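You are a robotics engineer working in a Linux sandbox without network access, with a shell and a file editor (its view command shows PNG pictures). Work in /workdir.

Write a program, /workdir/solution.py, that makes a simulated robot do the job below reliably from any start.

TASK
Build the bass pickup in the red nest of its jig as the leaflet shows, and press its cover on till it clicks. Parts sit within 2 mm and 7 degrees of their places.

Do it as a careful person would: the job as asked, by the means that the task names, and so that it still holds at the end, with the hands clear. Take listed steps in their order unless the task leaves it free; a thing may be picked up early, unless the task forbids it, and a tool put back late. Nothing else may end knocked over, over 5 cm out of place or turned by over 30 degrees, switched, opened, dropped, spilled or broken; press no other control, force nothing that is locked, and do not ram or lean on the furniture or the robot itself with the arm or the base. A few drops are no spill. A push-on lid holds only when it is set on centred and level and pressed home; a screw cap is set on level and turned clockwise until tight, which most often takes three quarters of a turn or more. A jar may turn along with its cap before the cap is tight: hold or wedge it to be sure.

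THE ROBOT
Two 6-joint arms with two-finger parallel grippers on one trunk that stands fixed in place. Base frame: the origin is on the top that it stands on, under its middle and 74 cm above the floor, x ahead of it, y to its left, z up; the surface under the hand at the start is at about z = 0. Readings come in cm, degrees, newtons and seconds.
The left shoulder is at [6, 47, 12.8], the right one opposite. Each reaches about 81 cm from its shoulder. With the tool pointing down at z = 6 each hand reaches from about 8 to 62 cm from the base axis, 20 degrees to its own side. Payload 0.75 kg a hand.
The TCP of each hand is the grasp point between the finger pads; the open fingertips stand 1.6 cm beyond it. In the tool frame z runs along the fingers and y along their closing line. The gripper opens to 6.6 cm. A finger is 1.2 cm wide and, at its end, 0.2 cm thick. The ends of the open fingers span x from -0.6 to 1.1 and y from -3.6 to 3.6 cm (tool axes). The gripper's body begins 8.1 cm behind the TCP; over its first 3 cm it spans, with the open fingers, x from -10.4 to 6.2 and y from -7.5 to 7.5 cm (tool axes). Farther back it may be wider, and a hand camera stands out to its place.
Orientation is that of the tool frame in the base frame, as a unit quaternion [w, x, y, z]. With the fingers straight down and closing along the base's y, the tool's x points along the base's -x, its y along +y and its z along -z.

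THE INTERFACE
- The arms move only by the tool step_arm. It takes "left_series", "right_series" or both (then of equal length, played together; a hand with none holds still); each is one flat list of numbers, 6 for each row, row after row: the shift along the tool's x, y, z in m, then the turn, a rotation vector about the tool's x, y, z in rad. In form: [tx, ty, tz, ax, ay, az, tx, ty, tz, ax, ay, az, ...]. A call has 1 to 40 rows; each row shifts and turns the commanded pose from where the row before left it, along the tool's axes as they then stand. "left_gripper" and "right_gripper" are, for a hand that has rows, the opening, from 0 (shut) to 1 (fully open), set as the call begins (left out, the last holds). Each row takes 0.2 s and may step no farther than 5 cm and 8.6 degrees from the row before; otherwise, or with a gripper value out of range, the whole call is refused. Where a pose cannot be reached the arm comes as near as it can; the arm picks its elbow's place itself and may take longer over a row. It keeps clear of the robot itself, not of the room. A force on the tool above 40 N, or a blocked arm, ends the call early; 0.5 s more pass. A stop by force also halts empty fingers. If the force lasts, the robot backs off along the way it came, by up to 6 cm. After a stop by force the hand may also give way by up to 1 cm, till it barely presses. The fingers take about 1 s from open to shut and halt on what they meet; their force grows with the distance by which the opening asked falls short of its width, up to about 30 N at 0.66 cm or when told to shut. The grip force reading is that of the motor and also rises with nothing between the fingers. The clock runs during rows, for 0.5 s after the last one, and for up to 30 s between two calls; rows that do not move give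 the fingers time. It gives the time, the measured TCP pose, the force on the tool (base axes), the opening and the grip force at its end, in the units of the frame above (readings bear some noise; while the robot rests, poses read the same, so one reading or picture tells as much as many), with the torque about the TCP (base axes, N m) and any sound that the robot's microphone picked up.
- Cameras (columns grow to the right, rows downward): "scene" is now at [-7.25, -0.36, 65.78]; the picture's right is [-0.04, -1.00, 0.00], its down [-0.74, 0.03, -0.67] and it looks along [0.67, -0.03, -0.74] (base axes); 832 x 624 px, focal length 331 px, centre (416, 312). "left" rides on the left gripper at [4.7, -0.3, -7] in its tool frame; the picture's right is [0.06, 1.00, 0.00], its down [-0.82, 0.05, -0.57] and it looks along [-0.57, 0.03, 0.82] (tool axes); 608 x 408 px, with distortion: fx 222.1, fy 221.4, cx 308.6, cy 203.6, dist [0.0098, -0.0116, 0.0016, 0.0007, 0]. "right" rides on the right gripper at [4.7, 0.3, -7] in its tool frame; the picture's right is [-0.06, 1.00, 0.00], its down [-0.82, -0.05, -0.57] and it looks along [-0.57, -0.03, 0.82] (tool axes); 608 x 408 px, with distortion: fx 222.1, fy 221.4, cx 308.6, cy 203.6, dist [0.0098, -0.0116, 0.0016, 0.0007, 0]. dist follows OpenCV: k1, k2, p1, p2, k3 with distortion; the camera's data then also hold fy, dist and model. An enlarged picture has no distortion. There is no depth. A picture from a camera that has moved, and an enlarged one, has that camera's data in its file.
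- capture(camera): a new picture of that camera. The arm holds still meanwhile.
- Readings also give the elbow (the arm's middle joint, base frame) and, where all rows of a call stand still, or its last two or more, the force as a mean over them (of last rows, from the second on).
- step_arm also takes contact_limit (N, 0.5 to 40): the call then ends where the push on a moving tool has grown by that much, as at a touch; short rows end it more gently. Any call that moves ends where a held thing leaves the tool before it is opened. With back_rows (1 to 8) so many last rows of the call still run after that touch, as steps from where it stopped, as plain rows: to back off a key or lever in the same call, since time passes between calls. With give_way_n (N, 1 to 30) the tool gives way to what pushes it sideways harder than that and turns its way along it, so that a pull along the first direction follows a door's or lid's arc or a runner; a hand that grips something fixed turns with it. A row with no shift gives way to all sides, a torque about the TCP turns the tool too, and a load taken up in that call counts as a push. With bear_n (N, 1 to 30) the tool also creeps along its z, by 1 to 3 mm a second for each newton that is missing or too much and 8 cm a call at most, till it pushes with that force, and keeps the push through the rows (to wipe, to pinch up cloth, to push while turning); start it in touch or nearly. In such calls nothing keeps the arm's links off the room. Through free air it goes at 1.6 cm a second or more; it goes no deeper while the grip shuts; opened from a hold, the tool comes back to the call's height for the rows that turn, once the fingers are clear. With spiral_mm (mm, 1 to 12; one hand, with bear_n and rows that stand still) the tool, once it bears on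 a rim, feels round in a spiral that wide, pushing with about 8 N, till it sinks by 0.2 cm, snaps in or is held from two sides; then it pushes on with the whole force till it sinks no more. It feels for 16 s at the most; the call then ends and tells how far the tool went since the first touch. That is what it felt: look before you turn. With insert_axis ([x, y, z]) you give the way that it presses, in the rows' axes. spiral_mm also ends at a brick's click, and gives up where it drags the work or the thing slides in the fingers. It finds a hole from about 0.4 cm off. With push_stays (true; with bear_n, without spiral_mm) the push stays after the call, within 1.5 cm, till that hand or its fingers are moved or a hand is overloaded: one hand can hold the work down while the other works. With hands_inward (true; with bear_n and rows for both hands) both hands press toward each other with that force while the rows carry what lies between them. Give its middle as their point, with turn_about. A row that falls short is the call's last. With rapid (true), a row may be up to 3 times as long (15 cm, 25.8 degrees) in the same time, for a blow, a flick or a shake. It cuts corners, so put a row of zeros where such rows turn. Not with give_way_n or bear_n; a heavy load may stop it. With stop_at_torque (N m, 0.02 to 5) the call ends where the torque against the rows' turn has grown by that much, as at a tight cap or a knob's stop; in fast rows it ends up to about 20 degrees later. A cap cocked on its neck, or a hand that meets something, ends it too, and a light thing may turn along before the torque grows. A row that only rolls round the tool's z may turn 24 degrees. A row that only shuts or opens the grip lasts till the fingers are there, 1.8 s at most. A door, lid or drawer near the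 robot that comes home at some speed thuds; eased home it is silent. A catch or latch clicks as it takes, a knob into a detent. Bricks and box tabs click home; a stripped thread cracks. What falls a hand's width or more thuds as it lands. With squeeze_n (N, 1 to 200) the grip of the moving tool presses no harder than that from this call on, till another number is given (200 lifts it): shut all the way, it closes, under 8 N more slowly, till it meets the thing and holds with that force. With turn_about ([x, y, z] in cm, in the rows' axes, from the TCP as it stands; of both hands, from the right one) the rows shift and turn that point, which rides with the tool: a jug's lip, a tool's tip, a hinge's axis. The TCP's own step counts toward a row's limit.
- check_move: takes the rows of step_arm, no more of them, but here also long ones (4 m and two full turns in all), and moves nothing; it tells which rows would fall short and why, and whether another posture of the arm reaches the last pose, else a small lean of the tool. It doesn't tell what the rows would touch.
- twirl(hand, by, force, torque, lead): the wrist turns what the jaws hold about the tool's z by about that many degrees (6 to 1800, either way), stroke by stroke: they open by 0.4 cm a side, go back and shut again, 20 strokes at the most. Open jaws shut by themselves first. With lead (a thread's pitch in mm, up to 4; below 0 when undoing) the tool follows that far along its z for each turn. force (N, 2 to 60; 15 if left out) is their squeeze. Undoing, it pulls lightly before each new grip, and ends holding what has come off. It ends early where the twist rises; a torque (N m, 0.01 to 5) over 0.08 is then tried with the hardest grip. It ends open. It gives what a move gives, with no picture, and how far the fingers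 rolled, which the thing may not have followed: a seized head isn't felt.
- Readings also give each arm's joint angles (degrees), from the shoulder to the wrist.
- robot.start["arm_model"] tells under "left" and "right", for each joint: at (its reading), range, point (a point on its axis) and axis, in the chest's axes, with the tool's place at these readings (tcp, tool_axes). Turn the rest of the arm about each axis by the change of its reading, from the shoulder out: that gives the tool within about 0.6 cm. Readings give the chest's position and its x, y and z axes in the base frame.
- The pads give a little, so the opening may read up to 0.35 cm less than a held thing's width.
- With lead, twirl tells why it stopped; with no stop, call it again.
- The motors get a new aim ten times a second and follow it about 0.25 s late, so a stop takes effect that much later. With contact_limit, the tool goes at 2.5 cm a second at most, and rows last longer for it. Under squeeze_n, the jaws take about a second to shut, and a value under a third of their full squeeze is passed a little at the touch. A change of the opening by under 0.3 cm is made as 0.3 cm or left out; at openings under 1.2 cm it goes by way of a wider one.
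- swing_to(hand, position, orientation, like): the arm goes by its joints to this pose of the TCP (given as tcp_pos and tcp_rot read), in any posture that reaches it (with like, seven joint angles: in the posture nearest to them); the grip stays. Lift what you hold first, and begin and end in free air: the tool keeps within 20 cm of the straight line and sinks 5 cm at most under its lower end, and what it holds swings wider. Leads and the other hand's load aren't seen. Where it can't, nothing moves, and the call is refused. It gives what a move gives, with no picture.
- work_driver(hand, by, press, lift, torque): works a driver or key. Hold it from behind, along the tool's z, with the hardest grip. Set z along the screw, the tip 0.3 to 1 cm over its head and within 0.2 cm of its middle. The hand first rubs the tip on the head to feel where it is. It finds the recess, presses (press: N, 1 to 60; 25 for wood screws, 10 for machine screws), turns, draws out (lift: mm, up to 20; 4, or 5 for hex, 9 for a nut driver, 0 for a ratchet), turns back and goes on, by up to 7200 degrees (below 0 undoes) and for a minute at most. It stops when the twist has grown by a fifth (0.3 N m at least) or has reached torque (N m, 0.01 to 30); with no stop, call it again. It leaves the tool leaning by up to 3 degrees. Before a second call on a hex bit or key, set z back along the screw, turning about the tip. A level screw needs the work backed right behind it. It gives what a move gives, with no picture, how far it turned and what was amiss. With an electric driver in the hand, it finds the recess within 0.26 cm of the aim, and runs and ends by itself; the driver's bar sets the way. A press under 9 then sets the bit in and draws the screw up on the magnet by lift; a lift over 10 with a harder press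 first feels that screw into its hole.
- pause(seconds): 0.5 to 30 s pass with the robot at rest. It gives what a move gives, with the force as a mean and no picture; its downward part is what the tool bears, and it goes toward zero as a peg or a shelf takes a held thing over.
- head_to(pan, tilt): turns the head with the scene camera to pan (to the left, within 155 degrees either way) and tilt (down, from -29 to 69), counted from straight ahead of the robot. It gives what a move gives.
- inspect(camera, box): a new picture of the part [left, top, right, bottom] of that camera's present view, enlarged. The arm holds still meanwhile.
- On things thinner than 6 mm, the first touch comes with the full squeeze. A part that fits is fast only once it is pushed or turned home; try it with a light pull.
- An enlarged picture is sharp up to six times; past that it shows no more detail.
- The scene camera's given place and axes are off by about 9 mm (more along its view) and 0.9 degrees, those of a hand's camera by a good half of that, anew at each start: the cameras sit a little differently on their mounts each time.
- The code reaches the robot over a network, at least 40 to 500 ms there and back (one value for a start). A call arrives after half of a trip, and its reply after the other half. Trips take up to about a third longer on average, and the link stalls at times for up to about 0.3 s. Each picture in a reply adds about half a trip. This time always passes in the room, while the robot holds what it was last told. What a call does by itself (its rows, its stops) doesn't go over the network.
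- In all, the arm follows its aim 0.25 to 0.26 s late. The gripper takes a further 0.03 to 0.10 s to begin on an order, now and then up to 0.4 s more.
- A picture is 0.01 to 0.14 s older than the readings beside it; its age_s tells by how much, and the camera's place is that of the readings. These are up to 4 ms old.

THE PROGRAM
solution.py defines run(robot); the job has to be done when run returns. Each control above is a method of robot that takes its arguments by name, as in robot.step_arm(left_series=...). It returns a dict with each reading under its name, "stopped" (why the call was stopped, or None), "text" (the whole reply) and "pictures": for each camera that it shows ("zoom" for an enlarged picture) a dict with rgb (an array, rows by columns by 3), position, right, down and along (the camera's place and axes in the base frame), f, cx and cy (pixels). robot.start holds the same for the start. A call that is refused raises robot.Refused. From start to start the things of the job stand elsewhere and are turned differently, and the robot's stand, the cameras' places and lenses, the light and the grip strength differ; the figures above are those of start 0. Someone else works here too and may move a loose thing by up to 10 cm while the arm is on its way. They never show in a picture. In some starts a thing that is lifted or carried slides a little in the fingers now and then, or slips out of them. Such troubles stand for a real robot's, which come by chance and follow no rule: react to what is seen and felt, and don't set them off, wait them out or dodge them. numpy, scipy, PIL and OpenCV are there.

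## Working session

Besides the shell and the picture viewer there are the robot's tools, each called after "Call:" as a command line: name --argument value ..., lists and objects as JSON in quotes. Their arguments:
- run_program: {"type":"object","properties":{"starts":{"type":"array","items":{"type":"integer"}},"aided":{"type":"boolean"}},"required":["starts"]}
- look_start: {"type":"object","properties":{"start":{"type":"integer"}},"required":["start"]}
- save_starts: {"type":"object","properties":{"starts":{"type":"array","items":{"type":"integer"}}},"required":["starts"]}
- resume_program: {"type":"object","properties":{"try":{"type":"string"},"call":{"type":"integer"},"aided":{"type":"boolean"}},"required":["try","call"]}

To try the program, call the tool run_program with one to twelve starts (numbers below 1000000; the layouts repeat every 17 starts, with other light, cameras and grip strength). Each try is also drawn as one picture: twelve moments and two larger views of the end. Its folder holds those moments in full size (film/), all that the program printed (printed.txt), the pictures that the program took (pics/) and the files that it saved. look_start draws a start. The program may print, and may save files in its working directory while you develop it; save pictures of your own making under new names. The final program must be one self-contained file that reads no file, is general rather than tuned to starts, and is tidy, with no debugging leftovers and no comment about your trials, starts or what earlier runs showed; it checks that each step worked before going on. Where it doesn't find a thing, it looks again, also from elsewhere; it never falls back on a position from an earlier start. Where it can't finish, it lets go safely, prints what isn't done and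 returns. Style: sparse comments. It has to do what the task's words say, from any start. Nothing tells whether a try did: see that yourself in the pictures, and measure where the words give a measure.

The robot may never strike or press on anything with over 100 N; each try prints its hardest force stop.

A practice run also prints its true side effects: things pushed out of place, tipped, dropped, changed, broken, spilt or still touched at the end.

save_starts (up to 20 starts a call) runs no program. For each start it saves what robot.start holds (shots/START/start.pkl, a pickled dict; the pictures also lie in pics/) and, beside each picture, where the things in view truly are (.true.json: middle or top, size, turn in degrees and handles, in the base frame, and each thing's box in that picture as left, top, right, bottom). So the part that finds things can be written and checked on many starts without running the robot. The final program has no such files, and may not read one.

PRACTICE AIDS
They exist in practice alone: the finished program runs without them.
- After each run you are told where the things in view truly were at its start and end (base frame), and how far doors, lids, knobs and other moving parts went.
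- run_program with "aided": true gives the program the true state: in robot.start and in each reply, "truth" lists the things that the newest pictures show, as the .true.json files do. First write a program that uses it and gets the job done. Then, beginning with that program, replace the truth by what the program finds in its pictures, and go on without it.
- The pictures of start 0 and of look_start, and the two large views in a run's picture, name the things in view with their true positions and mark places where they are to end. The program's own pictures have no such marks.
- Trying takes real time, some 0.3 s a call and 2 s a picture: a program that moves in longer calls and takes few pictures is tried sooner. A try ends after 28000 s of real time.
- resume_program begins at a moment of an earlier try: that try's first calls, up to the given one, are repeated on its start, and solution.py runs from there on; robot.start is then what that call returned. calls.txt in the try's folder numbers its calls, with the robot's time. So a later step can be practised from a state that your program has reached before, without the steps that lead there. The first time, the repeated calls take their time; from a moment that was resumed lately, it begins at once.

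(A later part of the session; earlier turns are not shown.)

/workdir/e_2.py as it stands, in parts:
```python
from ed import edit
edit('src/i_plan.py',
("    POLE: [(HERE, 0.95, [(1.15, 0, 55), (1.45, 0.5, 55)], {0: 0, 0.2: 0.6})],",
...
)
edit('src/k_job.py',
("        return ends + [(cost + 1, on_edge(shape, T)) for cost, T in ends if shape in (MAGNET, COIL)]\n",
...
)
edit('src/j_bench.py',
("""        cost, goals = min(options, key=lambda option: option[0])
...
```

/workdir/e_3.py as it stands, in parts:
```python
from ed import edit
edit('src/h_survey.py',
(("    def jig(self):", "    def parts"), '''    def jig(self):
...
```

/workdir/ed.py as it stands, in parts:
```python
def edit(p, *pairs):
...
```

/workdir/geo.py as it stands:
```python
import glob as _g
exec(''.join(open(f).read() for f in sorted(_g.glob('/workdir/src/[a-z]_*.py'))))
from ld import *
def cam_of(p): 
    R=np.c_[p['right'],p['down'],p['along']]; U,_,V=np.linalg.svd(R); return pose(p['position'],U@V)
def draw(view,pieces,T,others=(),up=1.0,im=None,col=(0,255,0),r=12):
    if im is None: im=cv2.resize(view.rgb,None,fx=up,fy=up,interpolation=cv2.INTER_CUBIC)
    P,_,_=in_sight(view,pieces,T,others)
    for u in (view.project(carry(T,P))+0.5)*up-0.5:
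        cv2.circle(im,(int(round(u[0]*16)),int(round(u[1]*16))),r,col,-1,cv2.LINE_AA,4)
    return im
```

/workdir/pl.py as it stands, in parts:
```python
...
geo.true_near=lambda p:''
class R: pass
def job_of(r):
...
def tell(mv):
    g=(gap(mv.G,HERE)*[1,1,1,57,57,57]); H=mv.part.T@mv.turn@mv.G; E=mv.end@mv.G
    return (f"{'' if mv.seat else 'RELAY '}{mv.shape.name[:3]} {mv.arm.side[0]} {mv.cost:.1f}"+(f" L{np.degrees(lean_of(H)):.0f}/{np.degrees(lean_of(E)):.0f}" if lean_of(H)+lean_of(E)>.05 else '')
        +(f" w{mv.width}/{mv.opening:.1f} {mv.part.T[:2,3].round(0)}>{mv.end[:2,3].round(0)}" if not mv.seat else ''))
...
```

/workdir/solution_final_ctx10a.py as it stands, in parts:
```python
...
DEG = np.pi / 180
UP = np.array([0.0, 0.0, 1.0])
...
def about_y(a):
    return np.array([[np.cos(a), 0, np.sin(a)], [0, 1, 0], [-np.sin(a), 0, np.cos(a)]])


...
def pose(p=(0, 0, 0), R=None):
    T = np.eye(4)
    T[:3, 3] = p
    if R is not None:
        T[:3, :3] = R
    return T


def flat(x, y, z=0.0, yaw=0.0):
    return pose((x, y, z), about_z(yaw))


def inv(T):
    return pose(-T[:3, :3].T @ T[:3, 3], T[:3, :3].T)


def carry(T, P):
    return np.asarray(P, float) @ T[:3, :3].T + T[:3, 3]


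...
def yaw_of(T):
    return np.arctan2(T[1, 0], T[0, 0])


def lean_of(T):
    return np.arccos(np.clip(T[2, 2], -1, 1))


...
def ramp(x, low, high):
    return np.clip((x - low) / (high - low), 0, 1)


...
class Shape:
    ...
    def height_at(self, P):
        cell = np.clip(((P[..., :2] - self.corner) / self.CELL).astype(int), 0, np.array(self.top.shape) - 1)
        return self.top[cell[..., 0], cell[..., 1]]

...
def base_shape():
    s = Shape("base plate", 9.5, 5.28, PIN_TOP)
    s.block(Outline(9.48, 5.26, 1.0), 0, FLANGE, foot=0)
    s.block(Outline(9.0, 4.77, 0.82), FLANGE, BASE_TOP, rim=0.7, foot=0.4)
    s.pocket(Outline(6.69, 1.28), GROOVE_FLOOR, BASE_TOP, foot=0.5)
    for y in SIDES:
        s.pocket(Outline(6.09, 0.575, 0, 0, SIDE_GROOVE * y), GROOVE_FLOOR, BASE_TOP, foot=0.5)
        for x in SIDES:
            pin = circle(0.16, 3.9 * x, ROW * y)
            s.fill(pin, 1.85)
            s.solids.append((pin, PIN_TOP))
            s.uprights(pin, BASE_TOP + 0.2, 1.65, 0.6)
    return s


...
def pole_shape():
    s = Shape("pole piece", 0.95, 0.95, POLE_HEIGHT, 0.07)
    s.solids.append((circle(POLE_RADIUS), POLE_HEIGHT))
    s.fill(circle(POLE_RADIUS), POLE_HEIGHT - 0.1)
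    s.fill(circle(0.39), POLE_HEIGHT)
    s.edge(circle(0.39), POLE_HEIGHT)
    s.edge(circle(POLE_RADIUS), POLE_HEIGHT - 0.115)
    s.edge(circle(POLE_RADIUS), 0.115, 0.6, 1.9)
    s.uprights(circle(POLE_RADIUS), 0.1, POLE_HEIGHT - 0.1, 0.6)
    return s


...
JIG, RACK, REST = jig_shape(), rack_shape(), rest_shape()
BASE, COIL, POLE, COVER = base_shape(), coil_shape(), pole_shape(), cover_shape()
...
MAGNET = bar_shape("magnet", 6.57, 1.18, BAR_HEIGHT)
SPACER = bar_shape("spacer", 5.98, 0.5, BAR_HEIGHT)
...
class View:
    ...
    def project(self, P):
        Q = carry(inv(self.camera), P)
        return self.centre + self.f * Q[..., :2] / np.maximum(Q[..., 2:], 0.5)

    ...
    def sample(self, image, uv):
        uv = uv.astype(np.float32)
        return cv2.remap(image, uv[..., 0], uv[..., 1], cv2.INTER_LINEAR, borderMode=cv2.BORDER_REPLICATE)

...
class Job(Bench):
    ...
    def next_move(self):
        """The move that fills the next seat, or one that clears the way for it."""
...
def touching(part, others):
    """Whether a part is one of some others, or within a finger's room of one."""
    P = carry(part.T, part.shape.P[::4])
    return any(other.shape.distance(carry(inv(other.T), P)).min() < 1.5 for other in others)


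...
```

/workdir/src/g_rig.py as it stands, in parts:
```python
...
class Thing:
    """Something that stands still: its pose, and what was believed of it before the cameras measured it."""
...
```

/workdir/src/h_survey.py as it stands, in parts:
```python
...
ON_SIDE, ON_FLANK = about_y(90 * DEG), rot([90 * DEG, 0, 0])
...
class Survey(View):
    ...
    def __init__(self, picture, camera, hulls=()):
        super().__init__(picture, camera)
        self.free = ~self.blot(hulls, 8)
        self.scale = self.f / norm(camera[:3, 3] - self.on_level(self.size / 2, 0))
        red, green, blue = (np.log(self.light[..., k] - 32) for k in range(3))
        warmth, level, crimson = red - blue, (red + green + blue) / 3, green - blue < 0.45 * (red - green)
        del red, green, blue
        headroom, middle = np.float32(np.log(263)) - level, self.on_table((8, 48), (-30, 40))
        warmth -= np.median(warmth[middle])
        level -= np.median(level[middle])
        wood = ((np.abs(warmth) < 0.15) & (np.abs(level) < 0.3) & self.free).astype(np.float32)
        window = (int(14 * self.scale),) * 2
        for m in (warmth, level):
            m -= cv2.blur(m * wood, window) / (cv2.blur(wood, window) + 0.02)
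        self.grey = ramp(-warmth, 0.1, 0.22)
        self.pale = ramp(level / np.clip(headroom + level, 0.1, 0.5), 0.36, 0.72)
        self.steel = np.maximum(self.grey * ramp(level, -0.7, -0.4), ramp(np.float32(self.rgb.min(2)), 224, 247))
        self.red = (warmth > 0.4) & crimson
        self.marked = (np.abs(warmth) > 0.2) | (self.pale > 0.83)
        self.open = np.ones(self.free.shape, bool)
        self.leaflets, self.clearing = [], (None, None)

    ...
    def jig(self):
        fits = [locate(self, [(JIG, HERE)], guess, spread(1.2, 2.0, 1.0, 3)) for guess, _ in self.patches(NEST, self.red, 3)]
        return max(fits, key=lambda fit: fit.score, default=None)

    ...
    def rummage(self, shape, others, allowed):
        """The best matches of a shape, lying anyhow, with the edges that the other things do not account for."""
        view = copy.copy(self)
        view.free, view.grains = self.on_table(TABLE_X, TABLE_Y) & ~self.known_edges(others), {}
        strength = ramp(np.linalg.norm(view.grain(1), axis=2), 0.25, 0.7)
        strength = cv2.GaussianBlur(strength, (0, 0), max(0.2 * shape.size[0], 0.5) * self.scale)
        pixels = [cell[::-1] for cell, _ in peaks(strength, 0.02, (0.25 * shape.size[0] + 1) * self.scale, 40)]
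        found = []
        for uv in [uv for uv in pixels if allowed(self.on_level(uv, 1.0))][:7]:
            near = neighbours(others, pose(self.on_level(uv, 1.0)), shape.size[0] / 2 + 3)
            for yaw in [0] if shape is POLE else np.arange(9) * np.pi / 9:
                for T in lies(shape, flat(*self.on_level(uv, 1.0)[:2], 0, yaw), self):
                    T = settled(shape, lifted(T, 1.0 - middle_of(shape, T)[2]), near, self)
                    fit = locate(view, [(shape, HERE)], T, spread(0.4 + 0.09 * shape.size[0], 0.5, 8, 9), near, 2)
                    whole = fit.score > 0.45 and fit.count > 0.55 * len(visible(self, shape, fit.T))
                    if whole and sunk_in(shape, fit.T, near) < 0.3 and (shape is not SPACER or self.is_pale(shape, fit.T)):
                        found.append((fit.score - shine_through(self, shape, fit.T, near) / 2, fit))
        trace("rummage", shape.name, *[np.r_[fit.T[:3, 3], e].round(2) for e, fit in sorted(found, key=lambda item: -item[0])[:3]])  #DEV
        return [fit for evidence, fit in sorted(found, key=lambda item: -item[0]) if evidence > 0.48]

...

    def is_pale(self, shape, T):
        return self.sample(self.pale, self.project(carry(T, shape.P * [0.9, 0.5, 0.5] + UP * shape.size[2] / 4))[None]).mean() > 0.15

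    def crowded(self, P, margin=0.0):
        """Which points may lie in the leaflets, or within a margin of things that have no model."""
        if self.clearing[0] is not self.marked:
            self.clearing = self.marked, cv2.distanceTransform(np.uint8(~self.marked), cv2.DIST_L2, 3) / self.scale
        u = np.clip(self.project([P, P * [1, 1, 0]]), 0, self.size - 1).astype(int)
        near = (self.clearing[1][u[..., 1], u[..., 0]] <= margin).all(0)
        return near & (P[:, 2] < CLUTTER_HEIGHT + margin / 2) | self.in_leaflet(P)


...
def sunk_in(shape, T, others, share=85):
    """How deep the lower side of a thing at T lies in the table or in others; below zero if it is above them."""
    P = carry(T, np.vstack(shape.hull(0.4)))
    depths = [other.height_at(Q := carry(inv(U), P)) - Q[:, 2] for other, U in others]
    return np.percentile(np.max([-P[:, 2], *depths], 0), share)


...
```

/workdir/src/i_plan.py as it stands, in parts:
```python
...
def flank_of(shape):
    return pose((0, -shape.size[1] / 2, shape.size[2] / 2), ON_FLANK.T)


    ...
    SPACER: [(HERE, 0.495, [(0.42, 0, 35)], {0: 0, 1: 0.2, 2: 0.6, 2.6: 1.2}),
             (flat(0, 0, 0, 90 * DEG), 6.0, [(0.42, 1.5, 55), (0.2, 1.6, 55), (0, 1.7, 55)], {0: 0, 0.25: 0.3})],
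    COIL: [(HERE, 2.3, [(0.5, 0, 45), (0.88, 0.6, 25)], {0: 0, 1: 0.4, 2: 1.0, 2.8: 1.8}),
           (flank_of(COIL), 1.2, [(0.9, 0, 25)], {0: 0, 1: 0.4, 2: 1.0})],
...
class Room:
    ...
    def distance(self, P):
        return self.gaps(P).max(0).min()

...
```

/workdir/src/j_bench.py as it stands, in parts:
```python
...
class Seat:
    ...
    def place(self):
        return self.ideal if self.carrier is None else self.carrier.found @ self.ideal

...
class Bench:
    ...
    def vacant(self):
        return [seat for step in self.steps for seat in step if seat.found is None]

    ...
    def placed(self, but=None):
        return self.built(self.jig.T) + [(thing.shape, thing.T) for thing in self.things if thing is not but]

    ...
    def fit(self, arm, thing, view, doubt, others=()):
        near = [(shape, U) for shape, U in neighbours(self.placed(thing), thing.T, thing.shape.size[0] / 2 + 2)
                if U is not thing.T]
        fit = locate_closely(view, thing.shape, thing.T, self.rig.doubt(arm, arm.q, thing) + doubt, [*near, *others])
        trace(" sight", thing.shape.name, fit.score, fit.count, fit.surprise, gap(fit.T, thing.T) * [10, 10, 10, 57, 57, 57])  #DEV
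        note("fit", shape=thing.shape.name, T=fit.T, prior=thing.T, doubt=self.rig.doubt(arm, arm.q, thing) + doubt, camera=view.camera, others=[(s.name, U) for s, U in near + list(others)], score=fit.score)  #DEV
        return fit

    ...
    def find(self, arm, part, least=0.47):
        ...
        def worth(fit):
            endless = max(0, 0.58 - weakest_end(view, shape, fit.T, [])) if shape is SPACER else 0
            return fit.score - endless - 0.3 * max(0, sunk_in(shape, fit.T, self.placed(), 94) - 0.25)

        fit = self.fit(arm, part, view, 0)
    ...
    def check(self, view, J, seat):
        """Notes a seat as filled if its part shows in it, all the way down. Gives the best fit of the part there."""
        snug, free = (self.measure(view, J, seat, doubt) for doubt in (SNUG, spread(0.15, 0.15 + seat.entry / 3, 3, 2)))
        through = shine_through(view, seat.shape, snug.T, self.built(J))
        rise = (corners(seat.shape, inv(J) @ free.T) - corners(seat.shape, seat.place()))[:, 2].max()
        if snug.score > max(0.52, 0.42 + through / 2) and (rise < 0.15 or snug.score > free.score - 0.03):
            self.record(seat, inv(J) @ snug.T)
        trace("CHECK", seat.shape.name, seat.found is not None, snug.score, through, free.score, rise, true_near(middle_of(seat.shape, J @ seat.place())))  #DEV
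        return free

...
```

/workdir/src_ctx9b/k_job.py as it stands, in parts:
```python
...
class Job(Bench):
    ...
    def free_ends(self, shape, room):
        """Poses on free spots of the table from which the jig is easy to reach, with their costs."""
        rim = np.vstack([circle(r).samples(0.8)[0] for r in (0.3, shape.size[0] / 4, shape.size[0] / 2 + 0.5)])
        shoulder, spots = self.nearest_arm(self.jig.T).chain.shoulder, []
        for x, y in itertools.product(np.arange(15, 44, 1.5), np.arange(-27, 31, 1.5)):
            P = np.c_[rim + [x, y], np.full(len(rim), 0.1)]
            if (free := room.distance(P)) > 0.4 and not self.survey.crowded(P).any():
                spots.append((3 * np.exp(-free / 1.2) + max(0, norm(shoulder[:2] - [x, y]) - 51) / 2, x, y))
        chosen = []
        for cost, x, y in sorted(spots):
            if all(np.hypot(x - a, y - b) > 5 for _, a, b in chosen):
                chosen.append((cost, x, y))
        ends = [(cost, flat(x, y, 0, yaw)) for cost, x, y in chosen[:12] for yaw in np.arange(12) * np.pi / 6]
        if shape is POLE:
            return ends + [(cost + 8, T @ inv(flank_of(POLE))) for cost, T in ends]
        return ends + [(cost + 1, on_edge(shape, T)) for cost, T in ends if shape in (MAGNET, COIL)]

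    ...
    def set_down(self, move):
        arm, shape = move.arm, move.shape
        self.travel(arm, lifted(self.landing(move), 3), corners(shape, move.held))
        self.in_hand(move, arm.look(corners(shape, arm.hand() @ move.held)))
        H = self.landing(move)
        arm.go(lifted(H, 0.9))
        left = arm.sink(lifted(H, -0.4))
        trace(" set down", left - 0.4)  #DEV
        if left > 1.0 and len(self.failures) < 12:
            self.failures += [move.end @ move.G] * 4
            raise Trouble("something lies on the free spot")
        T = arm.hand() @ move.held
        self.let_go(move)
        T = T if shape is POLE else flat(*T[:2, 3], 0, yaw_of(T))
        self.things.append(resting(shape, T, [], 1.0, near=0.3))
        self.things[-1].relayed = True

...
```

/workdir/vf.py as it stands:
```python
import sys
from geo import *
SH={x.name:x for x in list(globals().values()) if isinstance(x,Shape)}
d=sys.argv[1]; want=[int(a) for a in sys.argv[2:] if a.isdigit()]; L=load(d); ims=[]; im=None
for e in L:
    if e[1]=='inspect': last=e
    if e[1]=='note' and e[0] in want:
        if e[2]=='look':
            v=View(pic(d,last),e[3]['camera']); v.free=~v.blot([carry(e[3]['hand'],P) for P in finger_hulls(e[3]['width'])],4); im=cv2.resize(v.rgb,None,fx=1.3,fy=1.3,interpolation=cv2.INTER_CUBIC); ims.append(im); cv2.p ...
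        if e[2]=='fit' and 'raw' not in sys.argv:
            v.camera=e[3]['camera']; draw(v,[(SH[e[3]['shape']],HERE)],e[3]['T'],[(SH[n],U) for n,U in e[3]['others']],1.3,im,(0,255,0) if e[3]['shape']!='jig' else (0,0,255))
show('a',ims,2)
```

View /workdir/v/a.png

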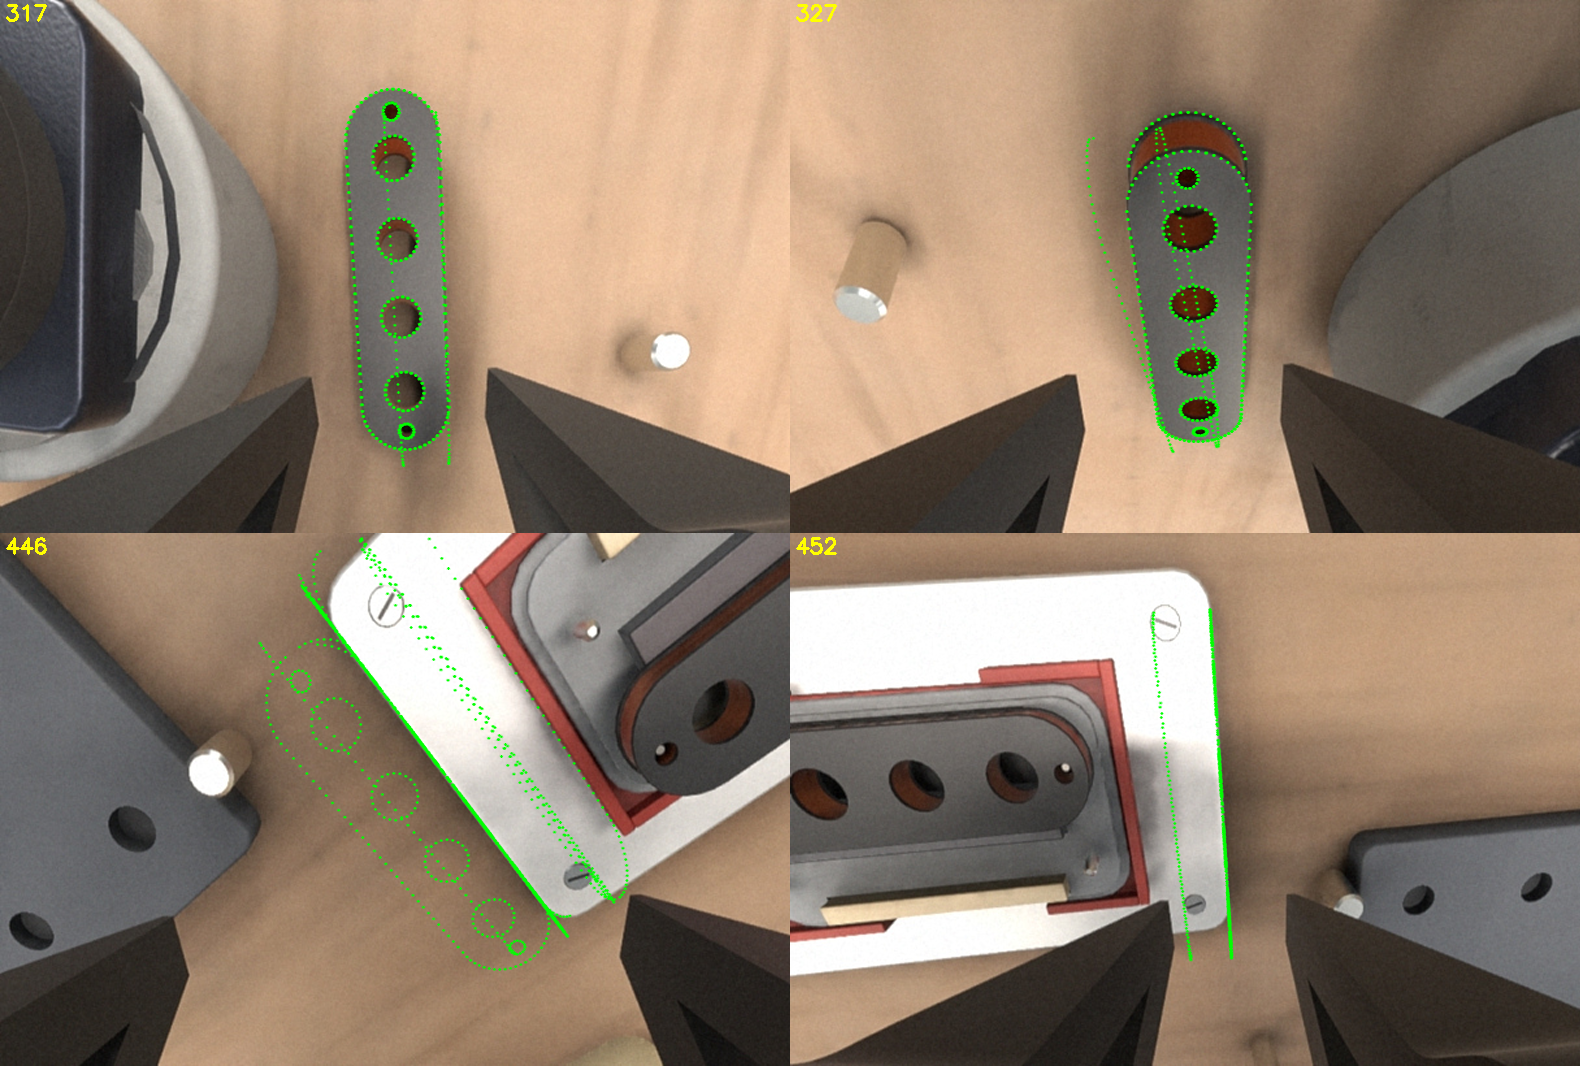

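```bash
cd /workdir; python3 - <<'E'
from ed import edit
edit('src/h_survey.py',
('''    depths = [other.height_at(Q := carry(inv(U), P)) - Q[:, 2] for other, U in others]
    return np.percentile(np.max([-P[:, 2], *depths], 0), share)
''','''    depths = [-P[:, 2]]
    for other, U in others:
        Q = carry(inv(U), P)
        depths.append(other.height_at(Q) - Q[:, 2] if lean_of(U) < 5 * DEG else -other.distance(Q))
    return np.percentile(np.max(depths, 0), share)
'''),
('''        self.red = (warmth''','''        self.dark = ramp(-level, 0, 0.6)
        self.red = (warmth'''),
(' and (shape is not SPACER or self.is_pale(shape, fit.T)):',' and self.has_colour(shape, fit.T):'),
(('    def is_pale(self','    def crowded'),'''    def has_colour(self, shape, T):
        colour = {SPACER: self.pale, MAGNET: self.dark, COIL: self.dark}.get(shape)
        inside = self.project(carry(T, shape.P * [0.9, 0.5, 0.5] + UP * shape.size[2] / 4))
        return colour is None or np.percentile(self.sample(colour, inside[None]), 70 if shape is SPACER else 40) > 0.15

'''))
edit('src/j_bench.py',
('''            return fit.score - endless - 0.3 * max(0, sunk_in(shape, fit.T, self.placed(), 94) - 0.25)
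''','''            sunk, afloat = sunk_in(shape, fit.T, self.placed(), 94), -sunk_in(shape, fit.T, self.placed(), 100)
            return fit.score - endless - 0.3 * max(0, sunk - 0.25, afloat - 0.45)
'''))
E
grep -h "CHECK.*True" runs/0[23]*/trace.txt | sed 's/base plate/base/;s/pole piece/pole/' | python3 -c "
import sys,numpy as np
np.set_printoptions(precision=2,suppress=True)
R={}
for l in sys.stdin:
    t=l.split()
    if t[3]=='True': R.setdefault(t[2],[]).append([float(x) for x in t[4:8]])
for k,v in R.items():
    v=np.array(v); print(k,len(v),'snug',np.sort(v[:,0])[:8],np.median(v[:,0]),'through',np.sort(v[:,1])[-4:],'rise',np.sort(v[:,3])[-4:])
"; cat ck.py; cat dr8.py | head -30
```

```text
base 56 snug [0.7  0.7  0.7  0.71 0.71 0.71 0.71 0.73] 0.78 through [0.38 0.39 0.43 0.5 ] rise [0.04 0.04 0.04 0.05]
magnet 56 snug [0.53 0.88 0.89 0.9  0.9  0.91 0.91 0.91] 0.93 through [0.11 0.11 0.11 0.2 ] rise [0.07 0.07 0.07 0.28]
spacer 107 snug [0.73 0.82 0.84 0.84 0.85 0.85 0.85 0.86] 0.91 through [0.53 0.53 0.54 0.54] rise [0.08 0.09 0.12 0.13]
coil 93 snug [0.73 0.74 0.75 0.76 0.77 0.77 0.77 0.79] 0.87 through [0.26 0.28 0.28 0.28] rise [0.03 0.03 0.03 0.04]
pole 352 snug [0.76 0.76 0.77 0.77 0.77 0.77 0.77 0.77] 0.84 through [0.27 0.27 0.31 0.31] rise [0.11 0.11 0.11 0.12]
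# seat checks of bars, old weights against new
import glob,re,sys
from rp import *
for d in sorted(glob.glob('runs/02[01679]_*')+glob.glob('runs/028_*'))[int(sys.argv[1])::2]:
    try: tr=open(d+'/trace.txt').read()
    except Exception: continue
    ch=[(int(m.group(1)),m.group(2),m.group(3)=='True') for m in re.finditer(r'^ *(\d+) CHECK (spacer|magnet) (\w+)',tr,re.M)]
    for v in all_views(d,{c[0] for c in ch}):
        fs=[f for f in v.fits if f['shape'] in('spacer','magnet')]; cs=[c for c in ch if c[0]==v.n]
        if len(fs)!=2*len(cs): continue
        for c,a,b in zip(cs,fs[::2],fs[1::2]):
            s=SH[a['shape']]; v.camera=a['camera']; oth=[(SH[n],U) for n,U in a['others']]
            snug,free=(locate_closely(v,s,f['prior'],f['doubt'],oth) for f in (a,b))
            through=shine_through(v,s,snug.T,oth); rise=(corners(s,free.T)-corners(s,a['prior']))[:,2].max()
            ok=snug.score>max(0.52,0.42+through/2) and (rise<0.15 or snug.score>free.score-0.03)
            print(d[5:],v.n,c[1],c[2],ok,*np.round([a['score'],snug.score,through,free.score,rise],2),flush=True)
# find() on logged close looks
import sys,types,pickle
from dr3 import *
import geo
def run_find(c):
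    f=c['f']; s=SH[f['shape']]; v=view_of(c); oth=[(SH[n],U) for n,U in f['others']]
    b=object.__new__(Bench); b.things=[]; b.phantoms=[]
    b.placed=lambda but=None:oth
    b.survey=types.SimpleNamespace(in_leaflet=lambda P:False)
    part=Thing(s,f['prior'],f['doubt']); 
    b.rig=types.SimpleNamespace(doubt=lambda a,q,t:t.doubt+(0 if t is part else spread(.12,.12,.3,.3)))
    arm=types.SimpleNamespace(look=lambda *a:v,q=None); got=[]
    b.accept=lambda a,t,v,fit:(got.append(fit),fit.T)[1]
    try: T=b.find(arm,part)
    except Trouble: return None,v,oth
    return got[0],v,oth
if __name__=='__main__':
    import time
    firsts={}
    for c in C: firsts.setdefault((c['run'],c['n']),[]).append(c)
    ims=[]; n=[0,0]
    for key,cs in firsts.items():
        if len(cs)<2 and cs[0]['k']==0 and cs[0]['f']['score']>0.7: continue
        c=cs[0]; true=min(x['dist'] for x in cs)<1.3
        fit,v,oth=run_find(c); n[int(true)]+=1
        if (fit is None)==true or (fit and fit.score<0.75) or key[0].endswith('029_start310') and true:
            print(key,c['k'],c['f']['shape'],'true' if true else 'PHANTOM',fit and (round(fit.score,2),middle_of(SH[c['f']['shape']],fit.T),fit.T[2,:3]),flush=True)
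            if fit and (not true or key[1]>260): ims.append(draw(v,[(SH[c['f']['shape']],HERE)],fit.T,oth))
    print(n); show('a',ims[:9],3,.7)
```

```bash
cd /workdir; python3 - <<'E'
from ed import edit
edit('src/j_bench.py',('''        if snug.score > max(0.52, 0.42 + through / 2) and (rise < 0.15 or snug.score > free.score - 0.03):
''','''        least = max(0.65 if seat.shape.ends else 0.55, 0.42 + through / 2)
        if snug.score > least and (rise < 0.15 or snug.score > free.score - 0.03):
'''))
edit('src/i_plan.py',('''(0, 1.7, 55)], {0: 0, 0.25: 0.3})],
''','''(0, 1.7, 55)], {0: 0, 0.25: 0.3}),
             (flank_of(SPACER), 0.9, [(0.14, 0, 25)], {0: 0, 1: 0.2, 2: 0.6, 2.5: 1.2})],
'''))
edit('src/k_job.py',('''        if shape is POLE:
            return ends + [(cost + 8, T @ inv(flank_of(POLE))) for cost, T in ends]
''','''        if shape in (POLE, SPACER):
            return ends + [(cost + 8, T @ inv(flank_of(shape))) for cost, T in ends]
'''),('T = T if shape is POLE else flat(*T[:2, 3], 0, yaw_of(T))','T = T if lean_of(move.end) > 1 else flat(*T[:2, 3], 0, yaw_of(T))'))
E
for s in 320 321; do grep "SUSPECT\|TROUBLE\|RELAY\|MOVE\|gripped" runs/030_start$s/trace.txt | cut -c1-130 | grep -i "maple\|TROUBLE\|RELAY\|MOVE" | tail -22 | head -14; done; python3 vf.py runs/030_start321 477 479 531 533; cp v/a.png v/b.png;  python3 vf.py runs/030_start320 275 277 418 420; python3 -c "
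import cv2,numpy as np
a,b=cv2.imread('v/a.png'),cv2.imread('v/b.png'); print(a.shape,b.shape); w=min(a.shape[1],b.shape[1]); cv2.imwrite('v/a.png',cv2.resize(np.vstack([a[:,:w],b[:,:w]]),None,fx=.7,fy=.7,interpolation=cv2.INTER_AREA))"
```

```text
  46 MOVE base plate right 1.48 [41.6 -2.   0.5] [34.2  2.3] G [ 0.   0.3 -8.   0. ] 5.80
  97 MOVE magnet left 0.05 [27.2  5.7  0. ] [34.2  2.3] G [0.  0.4 0.  0. ] 2.19
 136 MOVE spacer right 0.88 [ 29.6 -30.   -0. ] [32.4  2.4] G [-2.   0.4  0.   0. ] 1.50
 149 TROUBLE PRACTICE DROP spacer [ -2. -10.]
 161 MOVE spacer right 0.88 [ 43.2 -15.2  -0. ] [32.3  2.4] G [-2.   0.4  0.   0. ] 1.50
 189 RELAY pole piece right 0.06 [ 33.3 -10.8  -0. ] [22.5  1.5] G [0.  1.2 0.  0. ] 1.95
 217 TROUBLE there is no way to get the spacer to its place
 230 SUSPECT spacer [32.47 -6.59  1.44] 0.42 0.79 TRUE maple spacer [-0.35, 1.04, -1.05] tilt 87
 269 SUSPECT spacer [31.25  1.25  2.77] 1.64 0.90 TRUE maple spacer [0.1, 1.75, -0.64] tilt 0
 274 RELAY spacer left 3.23 [33.5  1.9  3.8] [15. 18.] G [ -0.    0.6 -12.5  88.9] 6.60
 277 TROUBLE the spacer is not where it was
 285 TROUBLE there is no way to get the spacer to its place
 370 SUSPECT spacer [35.22 -6.71  1.52] 0.56 0.80 TRUE maple spacer [-2.85, 1.43, -1.11] tilt 87
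 372 SUSPECT spacer [35.2  -5.57  0.34] 0.52 0.68 TRUE maple spacer [-2.91, 0.29, 0.06] tilt 87
 305 MOVE spacer right 0.88 [ 42.7 -16.8  -0. ] [31.7  2.6] G [ 0.   0.5 -8.   0. ] 1.50
 317 TROUBLE PRACTICE DROP spacer [-1. -2.]
 329 MOVE spacer right 0.89 [ 37.7 -34.    0. ] [31.7  2.6] G [ 0.   0.5 -8.   0. ] 1.50
 352 TROUBLE there is no way to get the spacer to its place
 417 SUSPECT spacer [33.26 -5.53  1.73] 1.65 0.78 TRUE maple spacer [0.39, 0.58, -0.59] tilt 88
 422 TROUBLE there is no way to get the spacer to its place
 471 SUSPECT spacer [35.04 -2.95  0.9 ] 1.58 0.72 TRUE maple spacer [-0.93, -1.6, 0.2] tilt 88
 477 RELAY spacer right 5.54 [33.3 -1.5  2. ] [18.  9.] G [  0.    0.7 -27.3  86.5] 6.60
 479 TROUBLE the spacer is not where it was
 524 SUSPECT spacer [35.08 -2.98  0.71] 0.21 0.75 TRUE maple spacer [-0.93, -2.1, -0.05] tilt 88
 530 RELAY spacer left 6.43 [33.7 -1.6  1.6] [15. 24.] G [ -0.    0.7 -27.3  86.5] 6.60
 533 TROUBLE the spacer is not where it was
 584 SUSPECT spacer [34.73 -3.55  2.68] 0.28 0.94 TRUE maple spacer [-0.6, -1.57, -2.02] tilt 88
 589 MOVE spacer left 1.09 [33.1 -2.2  2.2] [35.7  2.5] G [2.  0.4 0.  0. ] 1.50
(533, 1580, 3) (1066, 1580, 3)
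```

View /workdir/v/a.png

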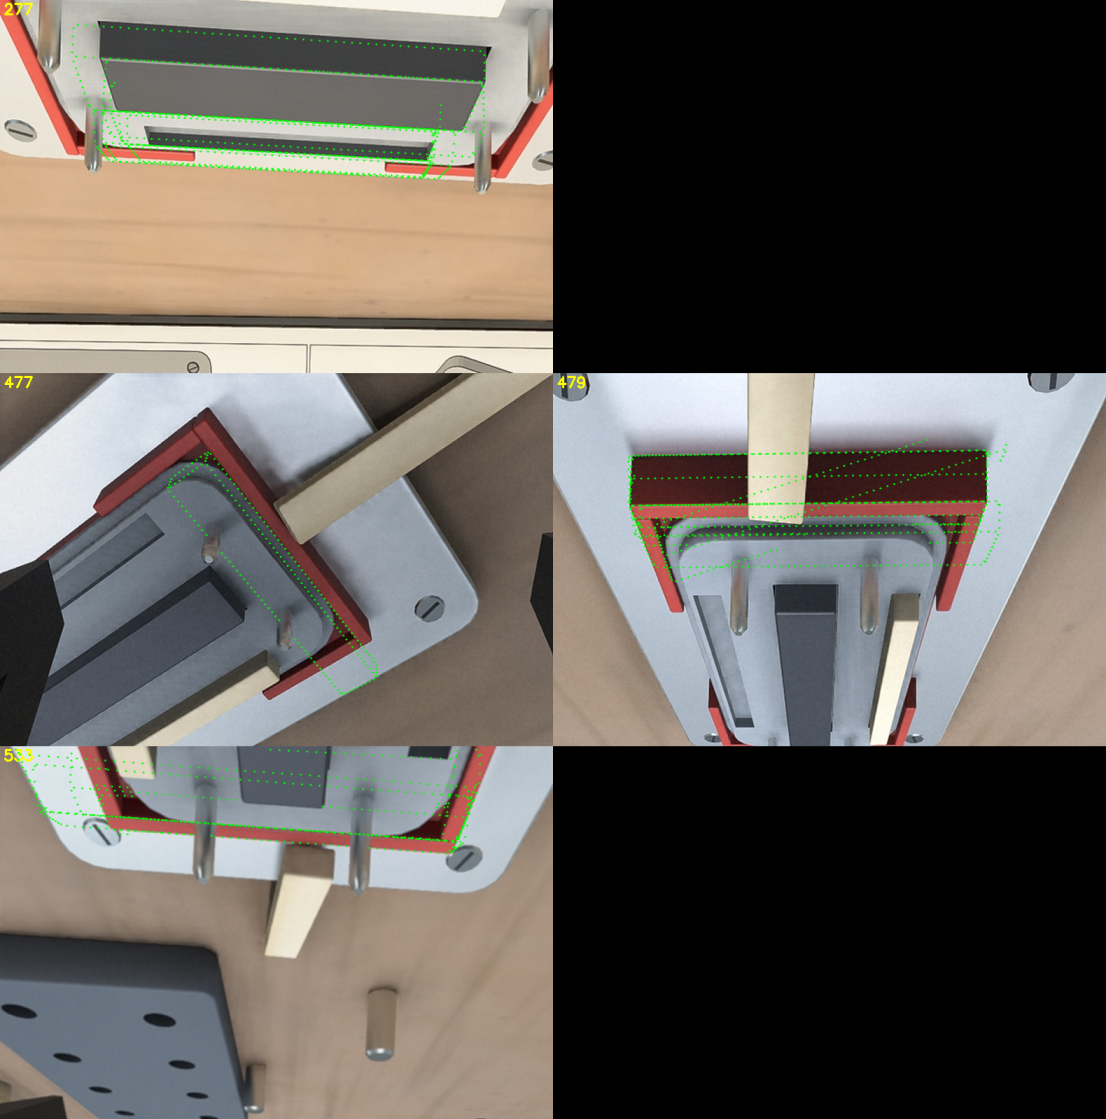

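```bash
cd /workdir; cat > dr10.py <<'E'
from pl import *
r=sys.argv[1]; job=job_of(r); J=job.jig.T
for seat in job.vacant()[:3]:
    seat.found=seat.place(); job.things.remove(next(t for t in job.things if t.shape is seat.shape))
sp=next(t for t in job.things if t.shape is SPACER); job.things.remove(sp); keep=list(job.things)
for name,(x,y,z,yaw,pitch) in dict(nest=(7.5,.3,1.1,0,16),plate=(7.6,1,1.01,10,0),edge=(-8.5,-1.5,.6,20,-10),side=(1,6,.7,80,12),along=(0,3.8,1.01,0,0),top=(0,1,2.8,70,0),open=(0,-9,.25,30,0)).items():
    T=J@flat(x,y,z,yaw*DEG)@pose(R=about_y(pitch*DEG)@ON_FLANK)@pose((0,0,-.45))
    job.things=[t for t in keep if t.shape in(RACK,REST) or not touching(t,[Thing(SPACER,T,None)])]+[Thing(SPACER,T,None)]; out=[]
    for k in range(4):
        t0=time.time()
        try: mv=job.next_move()
        except Trouble as e: out.append('!!'); break
        out.append(tell(mv)+f' {time.time()-t0:.0f}s')
        if mv.seat: break
        job.things.remove(mv.part); job.things.append(Thing(mv.shape,mv.end if lean_of(mv.end)>1 else flat(*mv.end[:2,3],0,yaw_of(mv.end)),None,True))
    print(name,' | '.join(out),flush=True)
E
(python3 dr10.py 030_start321 > o1.txt 2>&1 & python3 pl.py 030_start323 029_start308 027_start222 > o2.txt 2>&1; wait); cat o1.txt o2.txt
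```

```text
Traceback (most recent call last):
  File "/workdir/dr10.py", line 2, in <module>
    r=sys.argv[1]; job=job_of(r); J=job.jig.T
                       ~~~~~~^^^
  File "/workdir/pl.py", line 11, in job_of
    rb=R(); rb.start=pickle.load(open(f'shots/{s}/start.pkl','rb')); job=Job(rb); job.rig=Rig([job.head,*job.arms])
                                                                         ~~~^^^^
  File "<string>", line 1960, in __init__
AttributeError: 'R' object has no attribute 'Refused'
Traceback (most recent call last):
  File "/workdir/pl.py", line 39, in <module>
    job=job_of(r); print(r,job.jig.T[:3,3],len(job.things))
  File "/workdir/pl.py", line 11, in job_of
    rb=R(); rb.start=pickle.load(open(f'shots/{s}/start.pkl','rb')); job=Job(rb); job.rig=Rig([job.head,*job.arms])
                                                                         ~~~^^^^
  File "<string>", line 1960, in __init__
AttributeError: 'R' object has no attribute 'Refused'
```

```bash
cd /workdir; sed -i 's/^class R: pass/class R:\n    class Refused(Exception): pass/' pl.py; (python3 dr10.py 030_start321 > o1.txt 2>&1 & python3 pl.py 030_start323 029_start308 027_start222 > o2.txt 2>&1; wait); cat o1.txt o2.txt
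```

```text
nest RELAY pol l 0.0 w0.95/1.9 [38. 10.]>[39. 16.] 0s | RELAY spa l 8.0 L16/0 w0.9/1.9 [33. 10.]>[18. 10.] 2s | RELAY spa l 7.4 L45/45 w6.0/6.6 [18. 10.]>[15. 24.] 2s | spa l 0.1 0s
plate RELAY pol l 0.0 w0.95/1.9 [38. 10.]>[39. 16.] 0s | RELAY spa l 8.0 w0.9/1.9 [32. 11.]>[18. 10.] 2s | RELAY spa l 7.4 L45/45 w6.0/6.6 [18. 10.]>[15. 24.] 2s | spa l 0.1 0s
edge RELAY pol l 0.0 w0.95/1.9 [38. 10.]>[39. 16.] 0s | RELAY spa r 8.2 L10/0 w0.9/1.9 [35. -6.]>[18. -1.] 2s | RELAY spa l 7.8 L45/45 w6.0/6.6 [18. -1.]>[15. 24.] 2s | spa l 0.1 0s
side RELAY pol l 0.0 w0.95/1.9 [38. 10.]>[39. 16.] 0s | RELAY spa l 8.0 L12/0 w0.9/1.9 [28.  4.]>[18. 10.] 2s | RELAY spa l 7.4 L45/45 w6.0/6.6 [18. 10.]>[15. 24.] 2s | spa l 0.1 0s
along RELAY pol l 0.0 w0.95/1.9 [38. 10.]>[39. 16.] 0s | RELAY spa l 10.2 L35/55 w6.0/6.6 [30.  3.]>[18.  4.] 3s | spa l 0.1 0s
top RELAY pol l 0.0 w0.95/1.9 [38. 10.]>[39. 16.] 0s | RELAY spa l 6.8 L45/45 w6.0/6.6 [33.  3.]>[15. 24.] 2s | spa l 0.1 0s
open RELAY pol l 0.0 w0.95/1.9 [38. 10.]>[39. 16.] 0s | RELAY spa l 8.4 w0.9/1.9 [43.  3.]>[18. 11.] 3s | RELAY spa r 7.3 L45/45 w6.0/6.6 [18. 11.]>[18. 10.] 2s | spa l 0.1 0s
030_start323 [33.91 13.01 -0.  ] 17
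bas l 0.0 | mag l 0.8 L8/8 | spa l 0.3 | spa l 3.4 L35/35 | coi l 0.0 | coi l 1.4 | pol l 1.2 | pol l 1.2 | pol l 1.3 | pol l 1.8 L7/8 | pol r 2.6 L25/25 | pol r 2.7 L36/35 | pol l 2.8 L35/35 | RELAY pol r 2.7 L45/45 w0.95/1.9 [62. -5.]>[22.  8.] | pol l 1.2 | cov r 3.4 L35/35
029_start308 [33.91  3.01 -0.  ] 17
RELAY pol l 0.0 w0.95/1.9 [38.  4.]>[44. 26.] | bas l 0.6 L10/0 | mag l 0.1 | spa l 0.1 | RELAY spa r 2.2 w6.0/6.6 [ 23. -14.]>[18.  4.] | spa l 0.1 | coi l 0.0 | coi l 2.2 | pol l 1.7 L8/8 | pol l 1.4 | pol l 1.3 | pol l 1.8 L8/8 | pol r 1.5 | pol r 1.7 L9/8 | pol r 2.0 L15/16 | pol l 2.1 L16/16 | cov r 1.1 L8/8
027_start222 [33.89 -2.01 -0.  ] 16
  lost pole piece [(array([ 30.2, -13. ,   0. ]), np.float64(0.64), True), (array([ 23.5, -41.5,   0.5]), np.float64(0.45), True), (array([ 3.5, -5.9,  0.5]), np.float64(0.58), True), (array([ 2.5, -5.9,  0.7]), np.float64(0.62), True), (array([2.1, 5.7, 0.6]), np.float64(0.62), True), (array([ 2.4, -5.9,  0.5]), np.float64(0.59), True)]
bas l 1.2 L3/8 | mag l 0.8 L8/8 | spa r 0.2 | spa r 0.2 | coi l 1.0 L8/8 | coi r 6.2 L25/25 | pol r 1.2 | pol r 1.3 | pol r 1.6 | pol l 1.7 | pol r 1.2 | pol r 1.7 L8/8 | pol r 1.8 L9/8 | !!no pole piece is to be seen | cov r 0.1
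```

```bash
cd /workdir; sed -i 's/(cost + 8, T @ inv(flank_of(shape)))/(cost + 11, T @ inv(flank_of(shape)))/' src/k_job.py; grep "SUSPECT\|TROUBLE\|RELAY\|MOVE\|gripped\|at grasp" runs/030_start325/trace.txt | cut -c1-130 | awk '$1>250' | head -30; python3 vf.py runs/030_start325 276 280 383 387;  python3 -c "
import cv2
cv2.imwrite('v/a.png',cv2.resize(cv2.imread('v/a.png'),None,fx=.7,fy=.7,interpolation=cv2.INTER_AREA))"; grep -h "sight" runs/030_start325/trace.txt | awk '$1>270 {print $1}' | uniq | tr '\n' ' '
```

```text
 253 TROUBLE PRACTICE DROP coil [1. 7.]
 265 SUSPECT coil [33.74  9.33  2.16] 1.58 0.82 TRUE wound coil [-0.01, -0.2, -0.15] tilt 21
 269 RELAY coil left 4.92 [33.7  9.7  2.3] [34.3 29.7] G [ 0.   0.6 -0.  -0. ] 2.20
 271 RELAY coil left 3.99 [34.3  9.6  2.3] [34.3 29.7] G [ 0.   0.6 -0.  -0. ] 2.20
 293  at grasp [ 2.08 -1.21  6.56 -0.56 -0.03  0.11]
 293 TROUBLE the fingers do not get down beside the coil
 301 RELAY coil left 3.99 [34.2  9.6  2.2] [34.3 29.7] G [ 0.   0.6 -0.  -0. ] 2.20
 303 TROUBLE the coil is not where it was
 321 SUSPECT coil [45.29 17.97  0.43] 0.16 0.71 TRUE pole piece [-4.75, -1.29, -0.52] tilt 90
 323 SUSPECT coil [41.91 18.11  1.16] 1.72 0.71 TRUE pole piece [-1.38, -0.92, -0.58] tilt 90
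 325 SUSPECT coil [40.11 18.21  1.16] 1.72 0.71 TRUE pole piece [0.43, -1.02, -0.58] tilt 90
 337 SUSPECT coil [37.35 10.88  1.95] 1.72 0.79 TRUE wound coil [-3.16, -0.89, 0.15] tilt 21
 339 SUSPECT coil [40.3  10.43  1.13] 0.11 0.78 TRUE wound coil [-6.16, -0.98, 0.28] tilt 21
 341 SUSPECT coil [31.61  9.87  3.11] 1.61 0.91 TRUE wound coil [1.94, -0.69, -1.09] tilt 21
 346 RELAY coil left 4.42 [34.1 10.   2. ] [34.3 29.7] G [ 0.   0.6 -0.  -0. ] 2.20
 348 RELAY coil left 4.15 [34.2 10.1  1.9] [34.3 29.7] G [ 0.   0.6 -0.  -0. ] 2.20
 350 RELAY coil left 4.08 [34.5  9.3  2.1] [34.3 29.7] G [ 0.   0.6 -0.  -0. ] 2.20
 371  at grasp [ 0.13 -1.96 11.42  0.14 -0.42 -0.15]
 371 TROUBLE the fingers do not get down beside the coil
 379 RELAY coil left 4.33 [34.4  9.4  2.1] [34.5 30.3] G [ 1.   0.6 -0.  -0. ] 2.20
 395 TROUBLE stopped in row 5 (left hand): the force on the tool passed its limit at 42 N (the readings are from after the stop); 
 404 RELAY coil left 4.34 [34.5  9.4  2.2] [34.3 29.7] G [-1.   0.6 -0.  -0. ] 2.20
 406 RELAY coil left 4.29 [34.7  9.5  2.1] [34.5 30.3] G [ 1.   0.6 -0.  -0. ] 2.20
 408 RELAY coil left 3.76 [34.7  9.4  2.1] [34.3 29.7] G [ 0.   0.6 -0.  -0. ] 2.20
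 419 TROUBLE stopped in row 4 (left hand): the force on the tool passed its limit at 46 N (the readings are from after the stop); 
271 273 275 303 323 325 327 339 341 343 346 348 350 352 354 381 383 406 408 410 412 
```

```bash
cd /workdir; python3 vf.py runs/030_start325 271 275 303 341;  python3 -c "
import cv2
cv2.imwrite('v/a.png',cv2.resize(cv2.imread('v/a.png'),None,fx=.65,fy=.65,interpolation=cv2.INTER_AREA))"
```

```text
(no output)
```

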